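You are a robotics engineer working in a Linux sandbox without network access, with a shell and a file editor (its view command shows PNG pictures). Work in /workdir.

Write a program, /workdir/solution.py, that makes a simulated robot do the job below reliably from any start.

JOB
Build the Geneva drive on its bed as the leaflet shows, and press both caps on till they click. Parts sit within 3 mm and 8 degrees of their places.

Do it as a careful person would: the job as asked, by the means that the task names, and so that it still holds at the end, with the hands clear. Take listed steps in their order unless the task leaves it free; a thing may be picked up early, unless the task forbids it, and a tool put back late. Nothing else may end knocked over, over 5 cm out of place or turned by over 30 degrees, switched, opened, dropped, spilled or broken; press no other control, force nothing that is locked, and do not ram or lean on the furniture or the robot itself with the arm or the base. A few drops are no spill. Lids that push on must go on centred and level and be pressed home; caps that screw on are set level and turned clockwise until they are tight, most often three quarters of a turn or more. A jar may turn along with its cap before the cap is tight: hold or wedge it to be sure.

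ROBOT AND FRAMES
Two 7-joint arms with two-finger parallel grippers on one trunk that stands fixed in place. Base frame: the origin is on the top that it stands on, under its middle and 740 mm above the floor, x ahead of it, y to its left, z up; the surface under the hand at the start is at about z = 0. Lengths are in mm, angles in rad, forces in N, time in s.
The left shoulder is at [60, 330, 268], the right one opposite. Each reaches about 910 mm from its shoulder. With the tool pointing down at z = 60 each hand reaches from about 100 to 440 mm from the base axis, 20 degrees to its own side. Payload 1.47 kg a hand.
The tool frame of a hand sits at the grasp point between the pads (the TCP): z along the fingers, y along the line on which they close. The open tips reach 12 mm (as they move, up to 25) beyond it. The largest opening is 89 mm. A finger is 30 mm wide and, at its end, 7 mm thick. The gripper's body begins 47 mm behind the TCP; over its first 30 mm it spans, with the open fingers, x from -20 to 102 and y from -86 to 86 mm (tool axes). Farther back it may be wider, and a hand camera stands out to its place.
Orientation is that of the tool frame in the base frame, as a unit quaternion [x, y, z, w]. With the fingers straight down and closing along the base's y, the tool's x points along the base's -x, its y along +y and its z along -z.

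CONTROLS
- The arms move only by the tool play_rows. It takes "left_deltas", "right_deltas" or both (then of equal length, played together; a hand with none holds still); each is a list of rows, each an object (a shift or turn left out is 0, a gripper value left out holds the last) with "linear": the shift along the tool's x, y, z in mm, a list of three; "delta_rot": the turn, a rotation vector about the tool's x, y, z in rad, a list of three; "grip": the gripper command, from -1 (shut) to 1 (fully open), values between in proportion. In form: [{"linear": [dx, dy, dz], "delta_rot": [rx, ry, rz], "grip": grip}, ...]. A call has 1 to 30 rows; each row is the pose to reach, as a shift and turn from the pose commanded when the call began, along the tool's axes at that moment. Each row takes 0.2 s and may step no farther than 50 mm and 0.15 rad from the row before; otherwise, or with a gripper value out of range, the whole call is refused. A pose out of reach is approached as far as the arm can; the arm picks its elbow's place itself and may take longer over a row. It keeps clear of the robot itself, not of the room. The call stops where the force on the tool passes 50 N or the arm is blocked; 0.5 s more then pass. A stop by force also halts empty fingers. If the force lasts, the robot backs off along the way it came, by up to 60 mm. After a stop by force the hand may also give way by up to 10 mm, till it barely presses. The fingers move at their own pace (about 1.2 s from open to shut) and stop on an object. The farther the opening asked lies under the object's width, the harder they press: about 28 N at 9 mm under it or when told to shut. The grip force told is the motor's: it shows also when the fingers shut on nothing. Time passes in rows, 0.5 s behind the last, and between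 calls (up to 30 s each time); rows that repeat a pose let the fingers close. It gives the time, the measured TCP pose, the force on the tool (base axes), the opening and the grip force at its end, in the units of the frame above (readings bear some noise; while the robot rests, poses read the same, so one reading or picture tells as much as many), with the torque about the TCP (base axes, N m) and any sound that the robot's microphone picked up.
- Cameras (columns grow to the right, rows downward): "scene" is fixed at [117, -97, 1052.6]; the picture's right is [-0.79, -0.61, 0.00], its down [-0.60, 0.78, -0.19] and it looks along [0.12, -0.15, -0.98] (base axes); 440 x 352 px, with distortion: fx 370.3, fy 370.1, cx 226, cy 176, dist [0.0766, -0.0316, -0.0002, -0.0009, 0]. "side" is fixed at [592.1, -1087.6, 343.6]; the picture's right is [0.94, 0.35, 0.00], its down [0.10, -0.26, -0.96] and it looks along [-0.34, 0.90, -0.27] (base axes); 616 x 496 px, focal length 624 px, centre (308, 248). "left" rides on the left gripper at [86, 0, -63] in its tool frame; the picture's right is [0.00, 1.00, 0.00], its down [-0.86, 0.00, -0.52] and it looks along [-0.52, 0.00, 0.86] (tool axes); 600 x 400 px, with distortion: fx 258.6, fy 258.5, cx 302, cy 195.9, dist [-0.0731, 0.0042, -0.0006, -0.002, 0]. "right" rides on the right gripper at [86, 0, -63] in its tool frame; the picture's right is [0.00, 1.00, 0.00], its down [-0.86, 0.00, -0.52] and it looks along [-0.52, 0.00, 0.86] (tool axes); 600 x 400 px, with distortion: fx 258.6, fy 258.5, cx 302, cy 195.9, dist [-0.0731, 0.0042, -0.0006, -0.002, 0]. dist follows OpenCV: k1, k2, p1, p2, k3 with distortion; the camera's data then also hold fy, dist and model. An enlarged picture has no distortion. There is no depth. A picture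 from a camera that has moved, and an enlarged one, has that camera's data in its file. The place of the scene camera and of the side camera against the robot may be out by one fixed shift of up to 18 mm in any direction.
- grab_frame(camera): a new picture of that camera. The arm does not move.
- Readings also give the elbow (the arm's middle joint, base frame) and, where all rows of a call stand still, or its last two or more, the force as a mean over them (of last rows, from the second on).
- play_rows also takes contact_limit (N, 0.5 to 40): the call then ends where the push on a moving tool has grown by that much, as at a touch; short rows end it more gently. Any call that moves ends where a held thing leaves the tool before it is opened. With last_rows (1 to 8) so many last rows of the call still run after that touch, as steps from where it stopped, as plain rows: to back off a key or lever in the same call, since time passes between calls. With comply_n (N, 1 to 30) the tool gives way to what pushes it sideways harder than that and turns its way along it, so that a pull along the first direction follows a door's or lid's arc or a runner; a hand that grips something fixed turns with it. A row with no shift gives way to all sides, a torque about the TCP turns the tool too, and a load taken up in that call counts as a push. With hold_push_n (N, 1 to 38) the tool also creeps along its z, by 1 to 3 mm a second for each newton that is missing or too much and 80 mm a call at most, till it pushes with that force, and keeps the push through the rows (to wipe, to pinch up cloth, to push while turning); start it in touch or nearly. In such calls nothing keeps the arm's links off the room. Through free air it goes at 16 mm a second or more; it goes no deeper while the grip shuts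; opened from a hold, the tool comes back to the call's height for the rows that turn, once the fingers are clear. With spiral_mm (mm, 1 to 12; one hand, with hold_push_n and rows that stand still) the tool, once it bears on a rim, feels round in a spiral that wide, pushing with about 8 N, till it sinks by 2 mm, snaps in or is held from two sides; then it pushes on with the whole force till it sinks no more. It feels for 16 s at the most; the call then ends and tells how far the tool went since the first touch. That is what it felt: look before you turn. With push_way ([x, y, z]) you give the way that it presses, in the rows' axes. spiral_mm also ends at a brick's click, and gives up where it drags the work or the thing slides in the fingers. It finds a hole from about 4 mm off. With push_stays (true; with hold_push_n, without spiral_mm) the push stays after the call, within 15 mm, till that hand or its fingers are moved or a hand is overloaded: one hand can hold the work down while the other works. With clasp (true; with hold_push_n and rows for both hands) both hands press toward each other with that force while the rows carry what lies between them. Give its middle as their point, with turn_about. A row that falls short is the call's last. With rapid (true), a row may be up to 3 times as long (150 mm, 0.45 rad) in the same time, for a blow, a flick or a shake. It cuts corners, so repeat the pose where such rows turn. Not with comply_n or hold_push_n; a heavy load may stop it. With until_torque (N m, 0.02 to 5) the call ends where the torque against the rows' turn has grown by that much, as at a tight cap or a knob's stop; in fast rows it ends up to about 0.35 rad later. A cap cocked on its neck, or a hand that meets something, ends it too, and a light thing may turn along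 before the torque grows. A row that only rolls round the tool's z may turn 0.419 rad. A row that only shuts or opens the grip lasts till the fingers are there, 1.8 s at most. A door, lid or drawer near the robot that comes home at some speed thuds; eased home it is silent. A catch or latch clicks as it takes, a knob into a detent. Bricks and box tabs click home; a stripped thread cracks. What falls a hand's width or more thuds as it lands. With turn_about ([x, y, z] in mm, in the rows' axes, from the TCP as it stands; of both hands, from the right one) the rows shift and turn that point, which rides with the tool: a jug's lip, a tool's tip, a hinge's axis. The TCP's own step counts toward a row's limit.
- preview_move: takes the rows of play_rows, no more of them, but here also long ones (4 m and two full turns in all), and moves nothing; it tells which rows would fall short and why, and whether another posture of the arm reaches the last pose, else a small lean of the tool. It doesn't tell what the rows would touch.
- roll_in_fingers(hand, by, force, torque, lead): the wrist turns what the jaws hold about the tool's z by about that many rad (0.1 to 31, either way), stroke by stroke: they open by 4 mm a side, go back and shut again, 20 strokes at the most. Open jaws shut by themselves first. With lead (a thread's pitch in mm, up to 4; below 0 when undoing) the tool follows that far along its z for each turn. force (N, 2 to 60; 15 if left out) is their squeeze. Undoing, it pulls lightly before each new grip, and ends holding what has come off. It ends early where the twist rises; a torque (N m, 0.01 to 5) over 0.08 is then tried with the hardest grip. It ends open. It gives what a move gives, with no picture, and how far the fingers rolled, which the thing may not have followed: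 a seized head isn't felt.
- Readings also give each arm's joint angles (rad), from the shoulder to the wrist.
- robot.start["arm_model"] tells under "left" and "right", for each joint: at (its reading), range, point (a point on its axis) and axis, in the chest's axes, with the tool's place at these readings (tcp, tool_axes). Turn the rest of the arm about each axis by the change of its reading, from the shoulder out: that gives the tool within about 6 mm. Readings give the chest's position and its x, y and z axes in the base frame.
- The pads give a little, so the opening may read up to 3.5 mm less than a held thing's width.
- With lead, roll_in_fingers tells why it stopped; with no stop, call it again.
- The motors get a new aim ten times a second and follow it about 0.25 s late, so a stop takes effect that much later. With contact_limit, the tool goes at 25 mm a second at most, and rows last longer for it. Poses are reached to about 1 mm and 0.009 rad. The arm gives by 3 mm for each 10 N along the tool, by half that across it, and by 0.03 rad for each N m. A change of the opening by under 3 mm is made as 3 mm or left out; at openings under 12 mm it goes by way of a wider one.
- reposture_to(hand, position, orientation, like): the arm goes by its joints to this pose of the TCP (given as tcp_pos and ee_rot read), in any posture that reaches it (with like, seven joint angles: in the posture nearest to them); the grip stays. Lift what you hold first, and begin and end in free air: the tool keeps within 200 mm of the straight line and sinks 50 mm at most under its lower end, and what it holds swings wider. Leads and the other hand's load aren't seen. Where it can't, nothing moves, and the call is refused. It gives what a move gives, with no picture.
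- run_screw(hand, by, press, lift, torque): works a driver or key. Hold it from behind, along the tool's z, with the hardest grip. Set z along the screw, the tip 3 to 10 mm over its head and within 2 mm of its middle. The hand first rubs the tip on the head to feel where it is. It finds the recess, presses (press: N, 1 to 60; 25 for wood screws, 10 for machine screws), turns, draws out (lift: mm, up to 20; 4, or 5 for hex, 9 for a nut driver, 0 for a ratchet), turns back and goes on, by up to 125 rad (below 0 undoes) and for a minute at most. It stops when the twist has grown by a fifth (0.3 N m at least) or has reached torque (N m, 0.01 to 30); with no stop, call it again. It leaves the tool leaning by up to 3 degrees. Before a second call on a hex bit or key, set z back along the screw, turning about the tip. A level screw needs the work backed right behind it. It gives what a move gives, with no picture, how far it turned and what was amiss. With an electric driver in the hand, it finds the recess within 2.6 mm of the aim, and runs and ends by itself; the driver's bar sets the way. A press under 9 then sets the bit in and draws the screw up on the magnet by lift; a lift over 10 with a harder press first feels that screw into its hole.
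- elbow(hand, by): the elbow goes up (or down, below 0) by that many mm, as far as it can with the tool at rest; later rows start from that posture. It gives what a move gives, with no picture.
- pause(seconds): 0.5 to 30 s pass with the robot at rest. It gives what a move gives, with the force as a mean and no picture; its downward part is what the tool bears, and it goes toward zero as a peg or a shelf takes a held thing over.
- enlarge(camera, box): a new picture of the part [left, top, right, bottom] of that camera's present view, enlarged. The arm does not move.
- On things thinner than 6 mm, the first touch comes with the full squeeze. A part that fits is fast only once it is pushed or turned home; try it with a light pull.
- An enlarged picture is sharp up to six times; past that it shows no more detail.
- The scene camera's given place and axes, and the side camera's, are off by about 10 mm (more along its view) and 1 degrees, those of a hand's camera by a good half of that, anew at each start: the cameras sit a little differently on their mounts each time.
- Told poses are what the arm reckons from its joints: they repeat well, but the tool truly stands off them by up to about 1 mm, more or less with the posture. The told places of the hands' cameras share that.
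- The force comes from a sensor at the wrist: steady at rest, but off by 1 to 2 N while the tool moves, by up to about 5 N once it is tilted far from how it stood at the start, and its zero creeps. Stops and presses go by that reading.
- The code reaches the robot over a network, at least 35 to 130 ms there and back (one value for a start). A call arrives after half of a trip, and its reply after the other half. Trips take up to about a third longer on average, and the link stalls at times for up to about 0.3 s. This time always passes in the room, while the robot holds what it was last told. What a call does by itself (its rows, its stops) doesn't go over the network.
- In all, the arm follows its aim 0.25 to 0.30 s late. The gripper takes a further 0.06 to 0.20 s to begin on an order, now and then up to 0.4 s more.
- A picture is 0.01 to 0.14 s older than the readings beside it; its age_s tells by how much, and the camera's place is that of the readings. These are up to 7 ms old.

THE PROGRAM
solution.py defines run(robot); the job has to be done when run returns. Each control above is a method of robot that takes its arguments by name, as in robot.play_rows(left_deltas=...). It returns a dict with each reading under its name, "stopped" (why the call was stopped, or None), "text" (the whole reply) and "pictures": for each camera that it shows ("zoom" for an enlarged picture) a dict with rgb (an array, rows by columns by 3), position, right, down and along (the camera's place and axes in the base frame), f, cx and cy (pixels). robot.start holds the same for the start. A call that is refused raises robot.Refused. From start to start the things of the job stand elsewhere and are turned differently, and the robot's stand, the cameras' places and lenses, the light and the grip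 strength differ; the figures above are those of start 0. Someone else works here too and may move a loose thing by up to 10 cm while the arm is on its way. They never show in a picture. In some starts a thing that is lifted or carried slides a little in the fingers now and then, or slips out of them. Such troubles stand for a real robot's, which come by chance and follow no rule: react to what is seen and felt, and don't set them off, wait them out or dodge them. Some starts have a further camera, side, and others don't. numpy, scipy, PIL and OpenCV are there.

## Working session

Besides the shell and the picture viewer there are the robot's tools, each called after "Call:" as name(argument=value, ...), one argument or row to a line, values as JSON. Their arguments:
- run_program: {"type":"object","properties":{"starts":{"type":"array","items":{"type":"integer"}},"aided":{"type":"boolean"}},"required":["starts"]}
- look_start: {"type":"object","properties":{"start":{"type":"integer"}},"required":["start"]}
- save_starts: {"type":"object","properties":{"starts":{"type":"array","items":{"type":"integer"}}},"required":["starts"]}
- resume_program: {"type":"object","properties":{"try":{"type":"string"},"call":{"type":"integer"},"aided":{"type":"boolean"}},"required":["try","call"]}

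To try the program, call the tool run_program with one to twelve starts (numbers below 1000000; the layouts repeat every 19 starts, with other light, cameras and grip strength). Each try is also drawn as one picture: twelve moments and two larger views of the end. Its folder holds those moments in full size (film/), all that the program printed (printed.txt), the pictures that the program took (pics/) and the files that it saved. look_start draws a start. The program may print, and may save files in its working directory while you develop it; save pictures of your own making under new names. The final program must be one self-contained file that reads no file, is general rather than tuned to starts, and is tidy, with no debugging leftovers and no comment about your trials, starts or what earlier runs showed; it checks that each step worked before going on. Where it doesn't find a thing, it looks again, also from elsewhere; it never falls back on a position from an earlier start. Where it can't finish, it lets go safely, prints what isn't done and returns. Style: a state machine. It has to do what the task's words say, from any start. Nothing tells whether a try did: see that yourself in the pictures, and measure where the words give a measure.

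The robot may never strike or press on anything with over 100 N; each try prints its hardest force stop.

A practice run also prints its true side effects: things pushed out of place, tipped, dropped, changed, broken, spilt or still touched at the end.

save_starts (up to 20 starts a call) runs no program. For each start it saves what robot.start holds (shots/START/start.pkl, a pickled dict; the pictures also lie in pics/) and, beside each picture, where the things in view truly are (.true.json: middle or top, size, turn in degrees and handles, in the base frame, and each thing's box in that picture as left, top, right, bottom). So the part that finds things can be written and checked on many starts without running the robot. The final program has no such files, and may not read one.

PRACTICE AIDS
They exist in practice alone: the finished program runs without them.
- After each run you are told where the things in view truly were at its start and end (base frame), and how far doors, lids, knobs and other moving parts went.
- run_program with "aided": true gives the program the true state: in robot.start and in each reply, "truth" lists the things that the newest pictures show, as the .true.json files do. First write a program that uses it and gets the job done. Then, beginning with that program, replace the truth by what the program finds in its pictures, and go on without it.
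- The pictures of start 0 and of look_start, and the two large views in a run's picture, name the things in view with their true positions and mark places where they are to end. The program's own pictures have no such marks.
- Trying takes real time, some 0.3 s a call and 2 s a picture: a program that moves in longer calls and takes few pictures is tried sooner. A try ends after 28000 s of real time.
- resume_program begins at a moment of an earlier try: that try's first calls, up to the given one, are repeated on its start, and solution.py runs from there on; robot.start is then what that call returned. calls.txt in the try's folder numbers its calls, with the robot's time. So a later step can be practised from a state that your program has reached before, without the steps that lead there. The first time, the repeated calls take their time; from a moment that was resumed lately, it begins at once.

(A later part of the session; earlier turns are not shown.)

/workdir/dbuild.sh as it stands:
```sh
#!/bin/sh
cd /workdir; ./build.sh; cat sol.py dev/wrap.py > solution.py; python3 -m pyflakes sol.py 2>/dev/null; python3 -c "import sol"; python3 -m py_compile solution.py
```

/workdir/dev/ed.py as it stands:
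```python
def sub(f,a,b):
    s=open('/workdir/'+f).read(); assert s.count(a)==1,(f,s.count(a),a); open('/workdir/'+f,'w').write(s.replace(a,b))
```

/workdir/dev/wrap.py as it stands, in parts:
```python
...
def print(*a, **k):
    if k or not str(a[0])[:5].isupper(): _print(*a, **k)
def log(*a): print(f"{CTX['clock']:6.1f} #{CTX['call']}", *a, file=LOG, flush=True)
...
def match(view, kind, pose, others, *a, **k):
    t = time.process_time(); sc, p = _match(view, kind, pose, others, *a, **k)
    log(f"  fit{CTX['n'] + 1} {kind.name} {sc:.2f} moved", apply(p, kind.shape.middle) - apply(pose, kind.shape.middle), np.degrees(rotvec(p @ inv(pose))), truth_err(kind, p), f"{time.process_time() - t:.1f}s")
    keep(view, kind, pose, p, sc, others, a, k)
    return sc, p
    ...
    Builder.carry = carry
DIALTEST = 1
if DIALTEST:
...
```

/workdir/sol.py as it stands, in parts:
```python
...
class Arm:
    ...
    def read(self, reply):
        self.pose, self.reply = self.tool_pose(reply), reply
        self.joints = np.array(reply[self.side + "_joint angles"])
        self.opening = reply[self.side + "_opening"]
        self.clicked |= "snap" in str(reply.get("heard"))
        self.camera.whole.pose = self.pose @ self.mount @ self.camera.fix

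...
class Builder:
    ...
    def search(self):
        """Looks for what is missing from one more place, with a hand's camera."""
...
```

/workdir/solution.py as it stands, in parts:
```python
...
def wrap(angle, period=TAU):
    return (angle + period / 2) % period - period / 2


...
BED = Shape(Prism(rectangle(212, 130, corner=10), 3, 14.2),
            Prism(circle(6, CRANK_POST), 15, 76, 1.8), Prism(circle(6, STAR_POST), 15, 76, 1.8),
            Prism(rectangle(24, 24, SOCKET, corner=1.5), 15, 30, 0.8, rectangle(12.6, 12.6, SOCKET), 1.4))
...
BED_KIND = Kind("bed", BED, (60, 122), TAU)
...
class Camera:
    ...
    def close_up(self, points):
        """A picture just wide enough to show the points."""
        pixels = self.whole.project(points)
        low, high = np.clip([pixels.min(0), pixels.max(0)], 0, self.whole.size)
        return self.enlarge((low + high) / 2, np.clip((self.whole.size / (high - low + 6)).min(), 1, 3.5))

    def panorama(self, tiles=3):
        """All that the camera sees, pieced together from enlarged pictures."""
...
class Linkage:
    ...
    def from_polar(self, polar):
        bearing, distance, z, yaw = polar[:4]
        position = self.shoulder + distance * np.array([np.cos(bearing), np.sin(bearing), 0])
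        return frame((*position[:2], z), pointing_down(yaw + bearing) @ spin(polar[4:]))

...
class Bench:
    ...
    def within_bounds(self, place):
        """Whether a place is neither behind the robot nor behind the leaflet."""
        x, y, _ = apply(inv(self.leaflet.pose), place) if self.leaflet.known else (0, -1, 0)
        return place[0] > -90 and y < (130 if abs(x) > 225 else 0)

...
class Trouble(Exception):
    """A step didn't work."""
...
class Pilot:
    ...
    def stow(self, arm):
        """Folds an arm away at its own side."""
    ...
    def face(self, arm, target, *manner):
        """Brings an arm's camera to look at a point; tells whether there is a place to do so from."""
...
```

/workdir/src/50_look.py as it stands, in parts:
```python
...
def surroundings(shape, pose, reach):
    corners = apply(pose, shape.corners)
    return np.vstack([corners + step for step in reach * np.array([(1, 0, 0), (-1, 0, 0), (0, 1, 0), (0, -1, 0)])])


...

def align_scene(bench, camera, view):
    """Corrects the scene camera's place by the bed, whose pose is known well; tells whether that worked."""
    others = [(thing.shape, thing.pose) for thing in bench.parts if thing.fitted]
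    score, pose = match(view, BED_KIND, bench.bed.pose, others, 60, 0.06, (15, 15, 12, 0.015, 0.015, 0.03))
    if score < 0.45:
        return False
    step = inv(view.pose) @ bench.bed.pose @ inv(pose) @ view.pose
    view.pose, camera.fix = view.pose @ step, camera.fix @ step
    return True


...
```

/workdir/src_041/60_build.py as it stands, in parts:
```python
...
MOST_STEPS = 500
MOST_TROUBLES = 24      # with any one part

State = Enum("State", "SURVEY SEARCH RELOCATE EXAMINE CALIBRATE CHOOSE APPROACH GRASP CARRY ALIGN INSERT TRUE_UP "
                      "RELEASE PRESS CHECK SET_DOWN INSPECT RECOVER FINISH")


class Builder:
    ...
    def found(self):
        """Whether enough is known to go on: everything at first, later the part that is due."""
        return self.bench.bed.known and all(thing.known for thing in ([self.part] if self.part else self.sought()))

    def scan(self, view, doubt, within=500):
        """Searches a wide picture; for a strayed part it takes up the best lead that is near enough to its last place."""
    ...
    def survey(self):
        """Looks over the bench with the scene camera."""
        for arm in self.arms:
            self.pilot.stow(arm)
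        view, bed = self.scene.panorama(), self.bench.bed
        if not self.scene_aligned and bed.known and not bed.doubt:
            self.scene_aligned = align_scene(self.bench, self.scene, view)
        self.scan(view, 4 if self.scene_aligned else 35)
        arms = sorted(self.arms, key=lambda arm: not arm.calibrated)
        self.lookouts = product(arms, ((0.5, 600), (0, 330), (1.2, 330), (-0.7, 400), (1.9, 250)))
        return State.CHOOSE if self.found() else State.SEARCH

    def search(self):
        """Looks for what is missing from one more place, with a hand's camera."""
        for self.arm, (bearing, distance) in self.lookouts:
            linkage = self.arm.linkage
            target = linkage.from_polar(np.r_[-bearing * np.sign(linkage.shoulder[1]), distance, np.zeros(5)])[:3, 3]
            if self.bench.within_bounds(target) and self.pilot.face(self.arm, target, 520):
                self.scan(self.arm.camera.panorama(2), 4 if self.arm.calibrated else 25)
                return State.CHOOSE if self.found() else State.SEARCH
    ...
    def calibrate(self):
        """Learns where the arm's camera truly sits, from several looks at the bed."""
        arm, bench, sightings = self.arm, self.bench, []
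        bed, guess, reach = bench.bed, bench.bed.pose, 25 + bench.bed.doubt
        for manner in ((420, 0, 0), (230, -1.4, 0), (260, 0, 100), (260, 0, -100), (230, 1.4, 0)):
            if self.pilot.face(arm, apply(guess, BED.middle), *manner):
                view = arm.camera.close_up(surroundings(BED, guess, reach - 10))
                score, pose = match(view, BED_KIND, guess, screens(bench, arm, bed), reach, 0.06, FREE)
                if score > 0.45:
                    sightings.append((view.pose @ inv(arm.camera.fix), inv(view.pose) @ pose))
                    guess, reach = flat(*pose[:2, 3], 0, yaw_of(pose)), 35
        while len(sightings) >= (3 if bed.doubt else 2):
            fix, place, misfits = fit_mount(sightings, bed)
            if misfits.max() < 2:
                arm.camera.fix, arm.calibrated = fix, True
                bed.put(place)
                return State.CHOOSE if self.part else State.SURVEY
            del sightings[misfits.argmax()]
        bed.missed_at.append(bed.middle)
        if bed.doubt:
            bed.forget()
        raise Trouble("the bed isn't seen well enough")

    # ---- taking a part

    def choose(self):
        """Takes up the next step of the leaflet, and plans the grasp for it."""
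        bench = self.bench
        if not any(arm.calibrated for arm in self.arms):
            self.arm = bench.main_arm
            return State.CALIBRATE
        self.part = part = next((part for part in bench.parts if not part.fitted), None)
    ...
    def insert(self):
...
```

```bash
cd /workdir; cat src/45_pilot.py src/26_find.py src/20_vision.py src/22_fit.py
```

```text
# ------------------------------------------------------------------ moving about


class Trouble(Exception):
    """A step didn't work."""


def viewpoints(arm, target, distance, turn=0.0, aside=0.0):
    """Tool poses from which the camera has a point ahead of it (or that far aside), the most upright first."""
    bearing = arm.linkage.polar(frame(target))[0]
    for (tilt, share), change in product(((0, 1), (0, 0.6), (0.4, 0.6), (0.8, 0.4), (1.1, 0.2)), (1, 1.25, 0.8, 1.5)):
        axes = pointing_down(bearing + share * turn, tilt)
        yield frame(target - axes @ apply(arm.mount, (aside, 0, distance * change)), axes)


class Pilot:
    """Takes one arm at a time over the bench, with the other one folded away."""

    def __init__(self, bench):
        self.bench = bench

    def route(self, arm, goal, opening=None):
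        """A clear way to a pose that the robot agrees to, or None."""
        routes = self.bench.room(arm).routes(goal, opening or arm.opening, self.bench.held)
        return next(filter(arm.can, islice(routes, 12)), None)

    def stow(self, arm):
        """Folds an arm away at its own side."""
        if arm.stowed:
            return
        high = arm.polar()
        high[1:3] = min(high[1], 520), 420
        arm.follow(self.bench.leaflet.known and self.route(arm, arm.rest) or arm.swing(high, arm.linkage.polar(arm.rest)))
        arm.repose(arm.rest, STOWED)
        arm.stowed = True

    def travel(self, arm, goal, opening=None):
        """Takes an arm to a pose; tells whether there is a clear way to it."""
        if arm.stowed:
            self.stow(self.bench.other(arm))
            arm.stowed = False
        poses = self.route(arm, goal, opening)
        if poses is None:
            arm.barred.append(goal)
            return False
        self.follow(arm, poses, opening)
        return True

    def follow(self, arm, poses, opening=None):
        arrived, reason = arm.follow(poses, opening), arm.reply["stopped"]
        if reason:
            raise Trouble(reason)
        if arm.contorted and not self.bench.held:
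            self.stow(arm)
        if arm.stowed or not arrived:
            arm.barred.append(poses[-1])
            raise Trouble("the arm fell short")

    def skim(self, arm, goal):
        """Carries the held part toward a goal at its present height, as far as the bench is bare."""
        bench, part, room = self.bench, self.bench.held, self.bench.room(arm)
        end, rise = arm.linkage.polar(goal), bench.cruise - part.shape.lowest(part.pose)
        end[2] = arm.pose[2, 3]

        def clear(tool):
            ball = np.r_[apply(tool @ part.local, part.shape.middle)[:2], 10, part.shape.radius + 40]
            return gap_to_boxes(BED, bench.bed.pose, ball[None]) > 0 and all(
                room.gap(pose, arm.opening, part) > 12 and room.reaches_easily(pose) for pose in [tool, *ascent(tool, rise)[::-3]])

        poses = list(takewhile(clear, arm.swing(end)))
        if poses and arm.can(poses):
            self.follow(arm, poses)

    def go(self, arm, goal, opening=None):
        if not self.travel(arm, goal, opening):
            raise Trouble("there is no clear way")

    def descend(self, arm, poses):
        """Takes a hand down among the things, feeling for whatever may be in its way."""
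        if not (arm.can(poses) and arm.play(poses, contact_limit=5)):
            arm.barred.append(poses[-1])
            raise Trouble(arm.reply["stopped"] or "the arm can't get down there")

    def rise(self, arm, plumb=False):
        """Takes a hand, and what it holds, up above the things."""
        held = self.bench.held
        by = self.bench.cruise - (held.shape.lowest(held.pose) if held else arm.pose[2, 3] - 25)
        if by > 0:
            arm.play(ascent(arm.pose, by, by if plumb else 3))

    def face(self, arm, target, *manner):
        """Brings an arm's camera to look at a point; tells whether there is a place to do so from."""
        room, fixtures = self.bench.room(arm), self.bench.fixtures(arm)

        def serves(pose):
            sight = np.c_[np.linspace(target, (pose @ arm.mount)[:3, 3], 16)[3:], np.zeros(13)]
            return (pose[2, 3] > self.bench.cruise + 30 and gap_between(sight, fixtures) > -8
                    and room.gap(pose, WIDEST) > 15 and room.reaches_easily(pose) and room.bend(pose) > 0.4)

        poses = filter(serves, viewpoints(arm, target, *manner))
        return any(self.travel(arm, pose, WIDEST) for pose in islice(poses, 3))


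class Chart:
    """A picture laid flat on the bench, telling where the bench's wood is covered by something else."""

    CELL, CORNER, SIZE = 2.0, np.array([-250.0, -850.0]), (700, 800)
    GRAIN = np.array([0.14, 0.22, 0.38])    # how much the wood's own tint varies

    def __init__(self, view, blockers):
        self.view = view
        tone = cv2.GaussianBlur(np.log(view.rgb.astype(np.float32) + 6), (0, 0), 1.2)
        tint = np.dstack([tone[..., 0] - tone[..., 1], tone[..., 1] - tone[..., 2], tone.mean(2)])
        self.seen = (view.rgb.max(2) > 0).astype(np.uint8)
        for ball in blockers[(blockers[:, :3] - view.eye) @ view.pose[:3, 2] > blockers[:, 3]]:
            cv2.circle(self.seen, tuple(view.project(ball[:3]).astype(int).tolist()), int(ball[3] * view.scale(ball[:3])), 0, -1)
        warm = (tint[..., 0] > 0.2) & (tint[..., 1] > 0.2)
        wood = warm & (norm(tint[..., :2] - np.median(tint[warm, :2], axis=0), axis=2) < 0.15) if warm.any() else warm
        self.wood = wood
        small = cv2.resize(np.dstack([tint, np.ones_like(wood)]) * wood[..., None], None, fx=0.125, fy=0.125, interpolation=cv2.INTER_AREA)
        small = cv2.GaussianBlur(small, (0, 0), 5) + 0.02 * small.mean((0, 1)) + 1e-9
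        self.tint = tint - cv2.resize(small[..., :3] / small[..., 3:], tint.shape[1::-1])
        self.odd = np.clip(norm(self.tint / self.GRAIN, axis=2) - 0.7, 0, 1).astype(np.float32)
        self.hues = {"any": self.odd, "black": self.odd * (self.tint[..., :2].sum(2) < -0.1),
                     "yellow": self.odd * (self.tint[..., 1] - self.tint[..., 0] > 0.2)}

    def likeness(self, tint):
        """Where the picture has a tint rather than that of the wood or the bed."""
        own, *grounds = (norm((self.tint - other) / self.GRAIN, axis=2) for other in (tint, WOOD, SHADE, GREEN))
        return np.float32(own < np.min(grounds, axis=0).clip(0, 3))

    def flatten(self, image, z):
        """The image over the chart's cells, at a height."""
        cells = np.array([(0, 0), (1, 0), (0, 1), (1, 1)], np.float32) * self.view.size.min() / 8 + self.view.size / 2
        places = (self.view.on_plane(cells, z)[:, :2] - self.CORNER) / self.CELL
        warp = cv2.getPerspectiveTransform(cells.astype(np.float32), places.astype(np.float32))
        image = cv2.GaussianBlur(image.astype(np.float32), (0, 0), 0.8)
        ahead = (np.dstack([self.cells(), np.full(self.SIZE[::-1], z)]) - self.view.eye) @ self.view.pose[:3, 2] > 0
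        return cv2.warpPerspective(image, warp, self.SIZE) * ahead

    def cells(self):
        return np.dstack(np.meshgrid(*map(np.arange, self.SIZE))) * self.CELL + self.CORNER

    def cover(self, shape, pose):
        """Takes what a thing covers out of the search."""
        if ((apply(pose, shape.corners) - self.view.eye) @ self.view.pose[:3, 2]).max() < 1:
            return
        outline = cv2.convexHull(self.view.project(apply(pose, shape.corners)).clip(-1e4, 1e4).astype(np.int32))
        cv2.fillConvexPoly(self.seen, outline, 0)
        cv2.polylines(self.seen, [outline], True, 0, 7)

    def cover_beyond(self):
        """Takes what lies beyond the bench's edge out of the search."""
        wood = cv2.findNonZero(cv2.erode(np.uint8(self.wood), np.ones((9, 9))))
        if wood is not None:
            self.seen &= cv2.fillConvexPoly(np.zeros_like(self.seen), cv2.convexHull(wood), 1)

    def spots(self, kind, marked, count):
        """Where the marked pixels make a patch of a part's size, as (strength, place), best first."""
        (inner, outer), z = kind.spot, kind.rest + 0.8 * kind.shape.middle[2]
        seen, odd = self.flatten(self.seen, z), self.flatten(marked * self.seen, z)
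        reach = int(outer / self.CELL) + 5
        distance = np.hypot(*np.mgrid[-reach:reach + 1, -reach:reach + 1]) * self.CELL
        disc, ring = (distance <= inner) * 1.0, ((distance > outer + 2) & (distance <= outer + 10)) * 1.0
        stand = cv2.filter2D(odd, -1, disc / disc.sum()) - 1.5 * cv2.filter2D(odd + 0.3 * (1 - seen), -1, ring / ring.sum())
        for _ in range(count):
            _, best, _, at = cv2.minMaxLoc(stand)
            if best < 0.08:
                return
            yield best, np.r_[np.array(at) * self.CELL + self.CORNER, z]
            cv2.circle(stand, at, reach, 0, -1)

    def sample(self, image, points, outside=0.0):
        pixels = self.view.project(points)
        u, v = np.moveaxis(np.clip(pixels, 0, self.view.size - 1).astype(int), -1, 0)
        return np.where(self.view.shows(pixels) & (self.seen[v, u] > 0), image[v, u], outside)

    def is_bare(self, shape, pose):
        """Whether the picture shows plain wood where a thing is thought to be."""
        return self.sample(self.odd, apply(pose, shape.cloud), outside=1.0).mean() < 0.25

    def leaflet(self):
        """The best fit of a board of paper that stands on the wood, as (score, pose of its lower edge)."""
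        paper = cv2.GaussianBlur(np.where((self.tint[..., 0] < -0.15) & (self.tint[..., 2] > -0.1), 1.0, self.odd - 1), (0, 0), 3)
        face = apply(LEAFLET_LEAN, [(x, y, 0) for x in np.linspace(-198, 198, 7) for y in (12, 100, 200, 290)])
        beside = np.vstack([apply(LEAFLET_LEAN, [(x, y, 0) for x in (-226, 226) for y in (10, 50, 90, 130)]),
                            [(x, -16, 0) for x in np.linspace(-190, 190, 8)]])
        places, yaws = self.cells()[::10, ::10].reshape(-1, 2), np.arange(0, TAU, 0.1)
        places = places[self.sample(paper, np.c_[places, np.zeros(len(places))], -1) > -0.9]
        for _ in range(2):
            scores = [self.sample(paper, apply(flat(yaw=yaw), face) + np.c_[places, 0 * places[:, 0]][:, None]).mean(1)
                      - self.sample(paper, apply(flat(yaw=yaw), beside) + np.c_[places, 0 * places[:, 0]][:, None]).mean(1)
                      for yaw in yaws]
            k, n = np.unravel_index(np.argmax(scores), np.shape(scores))
            best = scores[k][n], flat(*places[n], 0, yaws[k])
            places, yaws = places[n] + np.mgrid[-20:21:4, -20:21:4].reshape(2, -1).T, yaws[k] + np.arange(-0.1, 0.11, 0.02)
        return best

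    def outline_match(self, kind, pose):
        """How well a part's outline agrees with what stands out from the wood, 1 at best."""
        mask = np.zeros(self.seen.shape, np.uint8)
        for prism in kind.shape.prisms:
            rings = [self.view.project(apply(pose, np.c_[prism.outline, np.full(len(prism.outline), z)])) for z in (prism.z0, prism.z1)]
            for polygon in rings + list(np.stack(rings + [np.roll(ring, 1, 0) for ring in rings[::-1]], 1)):
                cv2.fillPoly(mask, [np.round(polygon * 4).clip(-1e5, 1e5).astype(np.int32)], 1, shift=2)
        away = cv2.distanceTransform(1 - mask, cv2.DIST_L2, 3) / self.view.scale(pose[:3, 3])
        inside, around, odd = mask > 0, (away > 2.5) & (away < 8), self.hues[kind.hue]
        return (odd * self.seen)[inside].sum() / max(inside.sum(), 1) - odd[around].sum() / max(around.sum(), 1)

    def candidates(self, kind):
        """Likely poses of a kind of part, as (score, pose), best first."""
        found = []
        for _, place in self.spots(kind, self.hues[kind.hue], 4 if kind.period else 10):
            poses = [flat(*place[:2], kind.rest, yaw) @ flat(*-kind.shape.middle[:2]) for yaw in kind.turns(0.07)]
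            edges, pose = sweep(self.view, kind.shape, poses, min(3 + kind.spot[1] - kind.spot[0], 25))[0]
            found.append(((2 * edges + self.outline_match(kind, pose)) / 3, pose))
        return sorted(found, key=lambda item: -item[0])


# ------------------------------------------------------------------ pictures


class View:
    """A picture without distortion and the camera that took it."""

    def __init__(self, rgb, pose, f, centre):
        self.rgb, self.pose, self.f, self.centre = rgb, pose, f, np.asarray(centre, float)
        self.size = np.array(rgb.shape[1::-1])
        self.tone = cv2.GaussianBlur(np.log(rgb.astype(np.float32) + 20), (0, 0), 1.0)
        self.light = cv2.GaussianBlur((rgb.astype(np.float32) / 255 + 0.08) ** 2, (0, 0), 1.0)

    def reduced(self, by):
        rgb = cv2.resize(self.rgb, None, fx=1 / by, fy=1 / by, interpolation=cv2.INTER_AREA)
        return View(rgb, self.pose, self.f / by, (self.centre + 0.5) / by - 0.5)

    @property
    def eye(self):
        return self.pose[:3, 3]

    def project(self, points):
        local = (points - self.eye) @ self.pose[:3, :3]
        return self.centre + self.f * local[..., :2] / np.maximum(local[..., 2:], 1.0)

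    def scale(self, point):
        """Pixels to the millimetre at a point."""
        return self.f / max((point - self.eye) @ self.pose[:3, 2], 1.0)

    def on_plane(self, pixels, z):
        rays = np.c_[(np.atleast_2d(pixels) - self.centre) / self.f, np.ones(len(np.atleast_2d(pixels)))] @ self.pose[:3, :3].T
        return self.eye + rays * (self.eye[2] - z) / np.maximum(-rays[:, 2:], 1e-3)

    def shows(self, pixels, margin=2):
        return ((pixels >= margin) & (pixels < self.size - 1 - margin)).all(-1)

    def edges(self, shape, pose, spacing, others=()):
        """World points, pixels and unit image normals on the visible edges of a shape."""
        points, along = shape.edge_points(apply(inv(pose), self.eye), spacing / self.scale(apply(pose, shape.middle)))
        points, along = apply(pose, points), along @ pose[:3, :3].T
        pixels = self.project(points)
        tangent = self.project(points + 0.1 * along) - pixels
        seen = self.shows(pixels) & (norm(tangent, axis=1) > 0.02 * self.scale(pose[:3, 3]))
        for other, at in others:
            back = inv(at)
            seen[seen] = ~other.hides(apply(back, points[seen]), apply(back, self.eye))
        return points[seen], pixels[seen], unit(tangent[seen])[:, ::-1] * (1, -1)

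    def peaks(self, pixels, normals, reach):
        """Offsets along the normals at which edges lie, and how clear each is."""
        steps = np.arange(-2 * reach - 1, 2 * reach + 2) / 2
        light = 0
        for aside in (-1.5, 0, 1.5):
            at = (pixels + aside * normals[:, ::-1] * (1, -1))[:, None] + steps[:, None] * normals[:, None]
            light = light + cv2.remap(self.light, at.astype(np.float32), None, cv2.INTER_LINEAR, borderMode=cv2.BORDER_REPLICATE)
        rise = light[:, 2:] - light[:, :-2]
        slope, contrast = norm(rise, axis=2), norm(rise / light[:, 1:-1], axis=2)[:, 1:-1]
        left, middle, right = slope[:, :-2], slope[:, 1:-1], slope[:, 2:]
        peak = (middle > left) & (middle >= right)
        fine = np.where(peak, 0.25 * (left - right) / np.minimum(left + right - 2 * middle, -1e-6), 0)
        return steps[2:-2] + fine, peak * contrast ** 2 / (contrast ** 2 + 0.1 ** 2)


def nudged(pose, step, pivot):
    """The pose shifted by step[:3] and turned by step[3:] about the pivot."""
    turn = spin(step[3:])
    return frame(turn @ (pose[:3, 3] - pivot) + pivot + step[:3], turn @ pose[:3, :3])


def pixel_jacobian(view, points, normals, pivot):
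    """How far each edge point moves along its normal as its body shifts and turns about the pivot."""
    local = (points - view.eye) @ view.pose[:3, :3]
    push = np.c_[normals, -(normals * local[:, :2]).sum(1) / local[:, 2]] * view.f / local[:, 2:]
    push = push @ view.pose[:3, :3].T
    return np.c_[push, np.cross(points - pivot, push)]


def settle(jacobian, offsets, clarity, stiffness, drift, widths):
    """The step that lays most edge points on edges, found with an ever narrower tolerance."""
    step = np.zeros(jacobian.shape[1])
    for width in widths:
        pull = clarity * np.exp(-0.5 * ((offsets - (jacobian @ step)[:, None]) / width) ** 2)
        total = pull.sum(1) + 1e-9
        weight = total / (total + 0.3) / width ** 2
        step = np.linalg.solve(jacobian.T * weight @ jacobian + stiffness,
                               jacobian.T @ (weight * (pull * offsets).sum(1) / total) - stiffness @ drift)
    return step


def support(view, shape, pose, others=()):
    """The share of the shape's edges that the picture backs; less if few of them are in view."""
    _, pixels, normals = view.edges(shape, pose, 4, others)
    if len(pixels) < 8:
        return 0.0
    offsets, clarity = view.peaks(pixels, normals, 4)
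    near = np.abs(offsets) < max(1.2, 0.35 * view.scale(pose[:3, 3]))
    return float((clarity * near).max(1).sum() / max(len(pixels), 30))


def refine(view, shape, pose, slack, others=()):
    """Fits the pose to the edges in the view; slack is how far each of its six figures may be off."""
    stiffness = np.diag(1 / np.asarray(slack, float) ** 2)
    first = pose
    for widths in (np.geomspace(4, 1, 8), np.geomspace(1.5, 0.7, 6), np.full(4, 0.7)):
        pivot = apply(pose, shape.middle)
        points, pixels, normals = view.edges(shape, pose, 4, others)
        if not len(points):
            break
        drift = np.r_[pivot - apply(first, shape.middle), rotvec(pose @ inv(first))]
        step = settle(pixel_jacobian(view, points, normals, pivot), *view.peaks(pixels, normals, 8), stiffness, drift, widths)
        pose = nudged(pose, step, pivot)
    return pose


def sweep(view, shape, poses, reach, others=(), size=40):
    """Slides each pose by up to reach mm across the picture; gives (score, pose) of its best place."""
    centre = apply(poses[0], shape.middle)
    scale = view.scale(centre)
    shrink = min(1.0, size / (shape.radius * scale))
    slide = int(reach * scale * shrink) + 1
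    half = slide + int(2.2 * shape.radius * scale * shrink) + 2
    origin = view.project(centre) - half / shrink
    tone = cv2.GaussianBlur(view.tone, (0, 0), 0.5 / shrink) if shrink < 0.7 else view.tone
    patch = cv2.warpAffine(tone, np.c_[np.eye(2) * shrink, -origin * shrink], (2 * half + 1,) * 2, borderMode=cv2.BORDER_REPLICATE)
    dx, dy = cv2.Sobel(patch, -1, 1, 0, scale=0.125), cv2.Sobel(patch, -1, 0, 1, scale=0.125)
    xx, xy, yy = (dx * dx).sum(2), (dx * dy).sum(2), (dy * dy).sum(2)
    maps = []
    for angle in np.arange(12) * np.pi / 12:
        c, s = np.cos(angle), np.sin(angle)
        across = c * c * xx + 2 * c * s * xy + s * s * yy
        maps.append(((across / (xx + yy + 1e-9)) ** 4 * across / (across + 0.04 ** 2)).astype(np.float32))
    found = []
    for pose in poses:
        _, pixels, normals = view.edges(shape, pose, 2.5 / shrink, others)
        cells = np.round((pixels - origin) * shrink).astype(int) - slide
        bins = np.round(np.arctan2(normals[:, 1], normals[:, 0]) / (np.pi / 12)).astype(int) % 12
        inside = ((cells >= 0) & (cells <= 2 * (half - slide))).all(1)
        total = np.zeros((2 * slide + 1,) * 2, np.float32)
        for (u, v), k in zip(cells[inside], bins[inside]):
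            total += maps[k][v:v + 2 * slide + 1, u:u + 2 * slide + 1]
        _, best, _, at = cv2.minMaxLoc(total)
        middle = apply(pose, shape.middle)
        moved = view.on_plane(view.project(middle) + (np.array(at) - slide) / shrink, middle[2])[0]
        found.append((best / max(inside.sum(), 20), shifted(pose, moved - middle)))
    return sorted(found, key=lambda item: -item[0])
```

```bash
cd /workdir; cat src/24_camera.py src/32_move.py; sed -n 1,40p runs/042_start166/log.txt | cut -c1-220
```

```text
def told_place(picture):
    axes = np.array([picture["right"], picture["down"], picture["along"]]).T
    return frame(picture["position"], Rotation.from_matrix(axes).as_matrix())


class Camera:
    """Takes pictures; fix is how far it truly stands off its told place."""

    def __init__(self, robot, name):
        self.robot, self.name, self.fix = robot, name, np.eye(4)
        picture = robot.start["pictures"][name]
        self.whole = View(picture["rgb"], told_place(picture), picture["f"], (picture["cx"], picture["cy"]))

    def enlarge(self, centre, zoom):
        half = (self.whole.size - 1) / zoom / 2
        centre = np.clip(centre, half + 0.2, self.whole.size - half - 0.2)
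        picture = self.robot.enlarge(camera=self.name, box=np.r_[centre - half, centre + half].tolist())["pictures"]["zoom"]
        return View(picture["rgb"], told_place(picture) @ self.fix, picture["f"], (picture["cx"], picture["cy"]))

    def close_up(self, points):
        """A picture just wide enough to show the points."""
        pixels = self.whole.project(points)
        low, high = np.clip([pixels.min(0), pixels.max(0)], 0, self.whole.size)
        return self.enlarge((low + high) / 2, np.clip((self.whole.size / (high - low + 6)).min(), 1, 3.5))

    def panorama(self, tiles=3):
        """All that the camera sees, pieced together from enlarged pictures."""
        f, centre, size = self.whole.f * tiles, self.whole.centre * tiles, self.whole.size * tiles
        rgb = np.full((size[1], size[0], 3), np.nan, np.float32)
        for place in np.ndindex(tiles, tiles):
            tile = self.enlarge((np.array(place) + 0.5) * self.whole.size / tiles, 0.94 * tiles)
            warp = np.c_[np.eye(2) * f / tile.f, centre - tile.centre * f / tile.f]
            piece = cv2.warpAffine(tile.rgb + np.float32(1), warp, rgb.shape[1::-1], borderValue=(np.nan,) * 3)
            shared = np.isfinite(piece + rgb).all(2)
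            gain = np.median(rgb[shared] / piece[shared]) if shared.any() else 1
            rgb = np.where(np.isfinite(rgb), rgb, piece * gain)
        return View(np.nan_to_num(rgb), tile.pose, f, centre)


def straight(start, end, step=45.0):
    """Poses along a straight line, each within a row's reach of the one before."""
    shift, turn = end[:3, 3] - start[:3, 3], rotvec(end @ inv(start))
    count = int(max(norm(shift) / step, norm(turn) / 0.14)) + 1
    return [nudged(start, np.r_[shift, turn] * k / count, start[:3, 3]) for k in range(1, count + 1)]


class Arm:
    """One arm with its gripper and camera."""

    def __init__(self, robot, side):
        self.robot, self.side = robot, side
        self.linkage = Linkage(robot.start["arm_model"][side], np.array(robot.start["chest position"]))
        self.camera = Camera(robot, side)
        self.mount = inv(self.tool_pose(robot.start)) @ self.camera.whole.pose
        self.calibrated = self.stowed = self.clicked = False
        self.barred = []    # poses that it has failed to get to
        self.rest = self.linkage.forward(STOWED)[0]
        self.read(robot.start)

    def tool_pose(self, reply):
        return frame(reply[self.side + "_tcp_pos"], Rotation.from_quat(reply[self.side + "_ee_rot"]).as_matrix())

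    def read(self, reply):
        self.pose, self.reply = self.tool_pose(reply), reply
        self.joints = np.array(reply[self.side + "_joint angles"])
        self.opening = reply[self.side + "_opening"]
        self.clicked |= "snap" in str(reply.get("heard"))
        self.camera.whole.pose = self.pose @ self.mount @ self.camera.fix

    @property
    def fingertips(self):
        """The height of the fingers' lowest corner."""
        return fingers_shape(round(self.opening)).lowest(self.pose)

    def balls(self, joints):
        return np.vstack([self.linkage.column, self.linkage.balls(joints)])

    def polar(self):
        """Where the tool is, with its yaw counted the way the wrist is wound."""
        polar = self.linkage.polar(self.pose)
        wound = -self.linkage.sense[6] * self.joints[6]
        polar[3] = wound + wrap(polar[3] - wound)
        return polar

    def swing(self, *stations):
        """Poses from here through the polar stations."""
        poses, stations = [], [self.polar(), *stations]
        for a, b in zip(stations, stations[1:]):
            way = b - a
            length = norm([way[0] * max(a[1], b[1]), way[1], way[2]])
            count = int(max(length / 45, norm([way[0] + way[3], norm(way[4:])]) / 0.135, abs(way[3]) / 0.2)) + 1
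            poses += [self.linkage.from_polar(a + way * k / count) for k in range(1, count + 1)]
        return poses

    def rows(self, poses, **grip):
        rows, turn = [], np.zeros(3)
        for step in inv(self.pose) @ poses:
            short = rotvec(step)
            turn = min(short, short - TAU * unit(short), key=lambda other: norm(other - turn))
            rows.append({"linear": step[:3, 3].tolist(), "delta_rot": turn.tolist(), **grip})
        return {self.side + "_deltas": rows}

    def can(self, poses):
        """Asks the robot whether it would get through the poses."""
        sample = poses[::-(len(poses) // 30 + 1)][::-1]
        return "fall short" not in self.robot.preview_move(**self.rows(sample))["text"]

    def play(self, poses, opening=None, **options):
        """Runs through the poses; tells whether it got to the last without being stopped."""
        grip = {} if opening is None else {"grip": float(np.clip(2 * opening / WIDEST - 1, -1, 1))}
        for k in range(0, len(poses), 20):
            batch = poses[k:k + 20]
            way = norm(batch[-1][:3, 3] - self.pose[:3, 3])
            self.read(self.robot.play_rows(**self.rows(batch, **grip), **options))
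            miss = inv(self.pose) @ batch[-1]
            if self.reply["stopped"] or norm(miss[:3, 3]) > 4 + 0.02 * way or norm(rotvec(miss)) > 0.05:
                return False
        return True

    def move(self, pose, step=45.0, **options):
        return self.play(straight(self.pose, pose, step), **options)

    def lift(self, by, **options):
        return self.move(shifted(self.pose, (0, 0, by)), **options)

    def grip(self, opening):
        self.play([self.pose] * 2, opening)

    def wait(self, seconds):
        self.read(self.robot.pause(seconds=seconds))

    def holds(self, width):
        return -4.5 < self.opening - width < 2.5

    def repose(self, pose, joints):
        self.read(self.robot.reposture_to(hand=self.side, position=pose[:3, 3].tolist(), like=list(map(float, joints)),
                                          orientation=Rotation.from_matrix(pose[:3, :3]).as_quat().tolist()))

    def straighten(self):
        """Brings the elbow and the shoulder back to their usual posture, with the tool at rest."""
        usual, forward = self.linkage.posture(self.pose), self.linkage.forward
        if usual is None or forward(usual)[1][3, 2] > forward(self.joints)[1][3, 2] + 10:
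            self.read(self.robot.elbow(hand=self.side, by=200))
        if usual is not None and abs(self.joints[2]) > 0.3:
            if norm((forward((self.joints + usual) / 2)[0] - forward(self.joints)[0])[:3, 3]) < 9:
                with suppress(self.robot.Refused):
                    self.repose(self.pose, usual)

    def follow(self, poses, opening=None):
        """Runs a long way in stretches, since the posture drifts as it goes; tells whether it got there."""
        for stretch in np.array_split(np.array(poses), -(-len(poses) // 12)):
            if not self.play(stretch, opening):
                return False
            self.straighten()
        return True

    @property
    def contorted(self):
        """Whether the shoulder or the wrist has turned over, so that the links aren't where they are planned to be."""
        return abs(self.joints[2]) > 1.5 or abs(self.joints[4]) > 2.1 or self.joints[5] * self.linkage.sense[5] < -0.15
   0.0 #0 SURVEY  
   2.6 #1    play r 10 [  18.3 -107.5 -219. ]  p [ 531.  -437.7  435.3] F [0.1 0.3 0.3] T [-7.  3.  0.] o 88.8 q [ 1.8 -0.5 -1.5  1.3 -0.5  1.8]   
   3.7 #2    elbo r 0  {'by': 200} p [ 530.9 -438.1  435. ] F [0.2 0.  0.1] T [-1.  4.  0.] o 88.8 q [ 1.8 -0.3 -1.8  1.3 -0.3  1.7]  {'right hand out of reach, approached as far as the arm can': 'row 1'} 
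   6.3 #3    play r 10 [ -35.9 -209.   -29.1]  p [ 429.  -623.   464.4] F [ 0.2  0.5 -0.6] T [-7.  4.  0.] o 88.8 q [ 1.5 -0.2 -2.1  1.2 -0.2  1.8]   
   8.9 #4    play r 10 [-182.1 -100.4  -30.1]  p [ 259.1 -744.   494. ] F [0.3 0.3 0. ] T [-5.  6.  0.] o 88.8 q [ 1.4 -0.2 -2.4  1.1 -0.1  1.9]   
  11.5 #5    play r 10 [-186.4   76.   -30.4]  p [  60.4 -777.3  524.3] F [0.1 0.2 0.5] T [-5.  3.  0.] o 88.8 q [ 1.1 -0.2 -2.5  0.9 -0.1  2. ]   
  15.3 #6    repo r 0   p [  60.3 -776.3  523.2] F [0.  0.2 0. ] T [-3.  1. -1.] o 88.8    
  18.6 #7    play l 10 [ -65.6  163.9 -202.6]  p [526.6 126.1 434.8] F [0.  0.  0.1] T [0. 0. 0.] o 88.8    
  21.2 #8    play l 10 [-207.5  249.4  -30.5]  p [533.6 449.8 465.4] F [ 0.1 -0.5  0.3] T [8. 0. 0.] o 88.8    
  23.2 #9    repo l 0   p [533.5 449.9 465. ] F [-0.2  0.   0.1] T [ 0. -2. -1.] o 88.8    
  25.9 #10    play l 10 [-305.5   58.9  -29.5]  p [346.8 698.8 494.2] F [-0.1  0.2 -0.2] T [-3.  0.  2.] o 88.8    
  27.1 #11    repo l 0   p [346.5 699.1 494.6] F [-0.1 -0.1 -0.1] T [2. 0. 0.] o 88.8    
  29.6 #12    play l 10 [-261.1 -140.   -30.9]  p [ 59.8 776.3 521.9] F [-0.4  0.  -0.3] T [ 1. -6.  0.] o 88.8    
  30.9 #13    repo l 0   p [ 59.7 777.  521.8] F [-0.2  0.1  0. ] T [-1. -3.  0.] o 88.8    
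  31.9 #14    repo l 0   p [ 60.5 776.9 523.5] F [-0.2  0.1  0.1] T [ 0. -3.  0.] o 88.8    
  31.9 #23   stock1 bed MISSING [([330.0, -370.0, 38.0], 0)]
  31.9 #23 SEARCH  
  37.2 #25    play r 11 [-200.6 -365.9   -0.6]  p [ 426.  -575.9  523.9] F [-0.4  0.4  0.1] T [-6. -4.  0.] o 88.8    
  38.4 #26    repo r 0   p [ 426.  -575.7  524.2] F [ 0.6 -0.1  0.2] T [ 2.  9. -1.] o 88.8    
  41.8 #27    play r 10 [ -14.1 -285.   143.4]  p [ 572.8 -331.5  380.9] F [ 0.2  0.6 -0.2] T [-9.  2. -1.] o 88.8    
  41.8 #31   stock2 bed [ 2.  12.5  1.5] 0.3
  41.8 #31 CHOOSE  
  41.8 #31 CALIBRATE  
  45.2 #33    play r 6 [-110.4   39.6   45.1]  p [ 461.8 -371.7  335.8] F [0.  0.7 0.1] T [-11.   0.  -1.] o 88.8    
  45.2 #34   fit3 bed 0.69 moved [-3.8 -0.  -1.4] [ 0.4 -0.5  0.1] err [-1.8 12.5  0.1] 0.4 tilt 0 0.2s
  47.8 #36    play r 8 [-81.8  23.8   0.5]  p [ 378.8 -386.5  336.1] F [ 0.3  0.2 -0.1] T [-4.  5.  0.] o 88.8    
  50.1 #37    play r 8 [-23.1  42.4 163.3]  p [ 329.6 -389.8  172.8] F [0.1 0.4 0.2] T [-6.  2.  0.] o 88.8    
  51.3 #38    repo r 0   p [ 329.2 -390.6  173. ] F [0.  0.3 0.3] T [-3.  0. -1.] o 88.8    
  51.3 #39   fit4 bed 0.80 moved [11.1 -7.8 -2.5] [-0.  -1.  -0.2] err [ 9.7  5.  -1. ] 0.2 tilt 0 0.2s
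  53.6 #41    play r 7 [-54.4 -48.8 -25.4]  p [ 374.5 -332.5  199.2] F [-0.2 -0.3  0. ] T [ 5. -2.  1.] o 88.8    
  55.4 #42    play r 6 [-21.2 -62.1   0.4]  p [ 401.7 -273.3  199. ] F [ 0.1 -0.1  0.2] T [1. 1. 0.] o 88.8    
  55.4 #43   fit5 bed 0.63 moved [-12.9   5.6  -3.2] [ 0.5 -0.5  0.2] err [-2.5 10.6 -1.7] 0.4 tilt 0 0.2s
  58.5 #45    play r 7 [-12.2 194.2  -0.3]  p [ 364.5 -463.8  197.5] F [-0.1  0.5  0.1] T [-7. -1.  0.] o 88.8    
  59.7 #46    repo r 0   p [ 364.7 -463.8  197.7] F [-0.1  0.6  0.4] T [-10.  -1.   0.] o 88.8    
  59.7 #47   fit6 bed 0.67 moved [-0.5 -0.4 -0.3] [ 0.5 -0.5 -0.1] err [-2.7 10.6  1.2] 0.3 tilt 0 0.2s
  62.1 #49    play r 7 [-15.9 -77.4   0.3]  p [ 357.  -384.8  198.2] F [0.  0.5 0.1] T [-8.  0. -1.] o 88.8    
  63.9 #50    play r 6 [ 19.8 -57.4  25. ]  p [ 337.8 -327.1  172.9] F [-0.1  0.6  0.3] T [-9.  0.  0.] o 88.8    
  63.9 #51   fit7 bed 0.62 moved [ -8.7 -12.3  -2. ] [ 0.1  0.6 -0.1] err [-11.1  -1.4  -0.5] 0.2 tilt 0 0.2s
  63.9 #51   mount [ 7.7 -3.5 -3.7] [-0.2  0.6  0.3] misfit [1.4 1.3 0.7 0.8 0.8] err [ 0.1 -0.1  1.5] 0.4 tilt 0
  63.9 #51 SURVEY  
```

```bash
cd /workdir; cat > dev/al.py <<'E'
import glob,re,sys,numpy as np
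out=[]
for d in sorted(glob.glob('runs/03[3-6]_start*')+glob.glob('runs/04[1-9]_start*')):
    try: L=open(d+'/log.txt').read().split('\n')
    except: continue
    idx=[i for i,l in enumerate(L) if ' SURVEY' in l]
    if len(idx)<2: continue
    sc=None;err=None
    for l in L[idx[1]:idx[1]+25]:
        m=re.search(r'fit\d+ bed ([\d.]+)',l)
        if m and sc is None: sc=float(m.group(1))
        if ' stock' in l:
            e=[np.array(x.split(),float) for x in re.findall(r'\[([-\d. ]+)\] -?[\d.]+',l)]
            err=max([np.hypot(*x[:2]) for x in e if len(x)==3],default=-1);break
    n=int(d.split('start')[-1]); out.append((sc or 0,n,n%19,err))
for o in sorted(out)[:22]: print(o[0],o[1],o[2],round(o[3] or -1,1),end=' | ')
print(); print(np.percentile([o[0] for o in out],[25,50,75]), np.percentile([o[3] or 0 for o in out],[50,75,90,97]))
E
python3 dev/al.py
```

```text
0.28 166 14 21.2 | 0.6 101 6 7.8 | 0.66 145 12 264.8 | 0.67 146 13 3.3 | 0.68 112 17 143.4 | 0.69 173 2 3.3 | 0.71 129 15 7.1 | 0.71 130 16 4.5 | 0.71 153 1 2.5 | 0.71 157 5 3.0 | 0.72 134 1 4.1 | 0.72 149 16 5.9 | 0.72 160 8 315.4 | 0.73 126 12 3.3 | 0.73 141 8 317.6 | 0.74 115 1 3.5 | 0.74 131 17 3.6 | 0.74 133 0 354.0 | 0.74 133 0 354.9 | 0.74 139 6 3.6 | 0.74 151 18 2.1 | 0.74 168 16 4.2 | 
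[0.74 0.77 0.79] [  5.83700204 141.50031061 354.23268489 360.54512514]
```

```bash
cd /workdir; cp -r src src_042; cat > /tmp/e.py <<'E'
import sys; sys.path.insert(0,'dev')
from ed import sub
B='src/60_build.py'
sub(B,'''MOST_TROUBLES = 24      # with any one part

State = Enum("State", "SURVEY SEARCH RELOCATE EXAMINE CALIBRATE CHOOSE APPROACH GRASP CARRY ALIGN INSERT TRUE_UP "
                      "RELEASE PRESS CHECK SET_DOWN INSPECT RECOVER FINISH")
''','''MOST_TROUBLES = 24      # with any one part
LOOKOUTS = ((0.5, 600), (0, 330), (1.2, 330), (-0.7, 400), (1.9, 250))      # inward bearings and distances from a shoulder

State = Enum("State", "SURVEY SEARCH RELOCATE EXAMINE CALIBRATE REGISTER CHOOSE APPROACH GRASP CARRY ALIGN INSERT "
                      "TRUE_UP RELEASE PRESS CHECK SET_DOWN INSPECT RECOVER FINISH")
''')
sub(B,'''        view, bed = self.scene.panorama(), self.bench.bed
        if not self.scene_aligned and bed.known and not bed.doubt:
            self.scene_aligned = align_scene(self.bench, self.scene, view)
        self.scan(view, 4 if self.scene_aligned else 35)
        arms = sorted(self.arms, key=lambda arm: not arm.calibrated)
        self.lookouts = product(arms, ((0.5, 600), (0, 330), (1.2, 330), (-0.7, 400), (1.9, 250)))
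        return State.CHOOSE if self.found() else State.SEARCH

    def search(self):
        """Looks for what is missing from one more place, with a hand's camera."""
        for self.arm, (bearing, distance) in self.lookouts:
            linkage = self.arm.linkage
            target = linkage.from_polar(np.r_[-bearing * np.sign(linkage.shoulder[1]), distance, np.zeros(5)])[:3, 3]
            if self.bench.within_bounds(target) and self.pilot.face(self.arm, target, 520):
                self.scan(''','''        self.scan(self.scene.panorama(), 4 if self.scene_aligned else 35)
        self.lookouts = product(sorted(self.arms, key=lambda arm: not arm.calibrated), LOOKOUTS)
        return State.CHOOSE if self.found() else State.SEARCH

    def look_out(self, bearing, distance):
        linkage = self.arm.linkage
        target = linkage.from_polar(np.r_[-bearing * np.sign(linkage.shoulder[1]), distance, np.zeros(5)])[:3, 3]
        return self.bench.within_bounds(target) and self.pilot.face(self.arm, target, 520)

    def search(self):
        """Looks for what is missing from one more place, with a hand's camera."""
        for self.arm, lookout in self.lookouts:
            if self.look_out(*lookout):
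                self.scan(''')
sub(B,'''                return State.CHOOSE if self.part else State.SURVEY
''','''                return State.CHOOSE if self.part else State.REGISTER
''')
sub(B,'''        raise Trouble("the bed isn't seen well enough")
''','''        raise Trouble("the bed isn't seen well enough")

    def register(self):
        """Learns where the scene camera truly sits; takes the arm elsewhere if it hides the bed."""
        self.pilot.stow(self.arm)
        self.scene_aligned = align_scene(self.bench, self.scene) or any(
            self.look_out(*lookout) and align_scene(self.bench, self.scene) for lookout in LOOKOUTS)
        self.lookouts = product([self.arm], LOOKOUTS)
        return State.SURVEY if self.scene_aligned else State.SEARCH
''')
sub('src/50_look.py','''def align_scene(bench, camera, view):
    """Corrects the scene camera's place by the bed, whose pose is known well; tells whether that worked."""
    others = [(thing.shape, thing.pose) for thing in bench.parts if thing.fitted]
    score, pose = match(view, BED_KIND, bench.bed.pose, others, 60, 0.06, (15, 15, 12, 0.015, 0.015, 0.03))
    if score < 0.45:
        return False
    step = inv(view.pose) @ bench.bed.pose @ inv(pose) @ view.pose
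    view.pose, camera.fix = view.pose @ step, camera.fix @ step
    return True
''','''def align_scene(bench, camera):
    """Corrects the scene camera's place by the bed, whose pose is known well; tells whether that worked."""
    view = camera.close_up(surroundings(BED, bench.bed.pose, 60))
    score, pose = match(view, BED_KIND, bench.bed.pose, (), 60, 0.06, (15, 15, 12, 0.015, 0.015, 0.03))
    if score > 0.55:
        camera.fix = camera.fix @ inv(view.pose) @ bench.bed.pose @ inv(pose) @ view.pose
    return score > 0.55
''')
sub('dev/wrap.py','DIALTEST = 1','DIALTEST = 0')
E
python3 /tmp/e.py; ./dbuild.sh; python3 -c "import ast;ast.parse(open('solution.py').read())"; cat dev/sum.sh
```

```text
#!/bin/sh
# dev/sum.sh RUN : events of all starts of a run
cd /workdir; for d in runs/$1_*; do echo "== ${d##*start} $(tail -1 $d/printed.txt | cut -c1-50)"; dev/ev.sh ${d#runs/} 0 9000 ${2:-14} | sed 's/(\(left\|right\) hand): the held thing left the tool/SLIP/'; done
```

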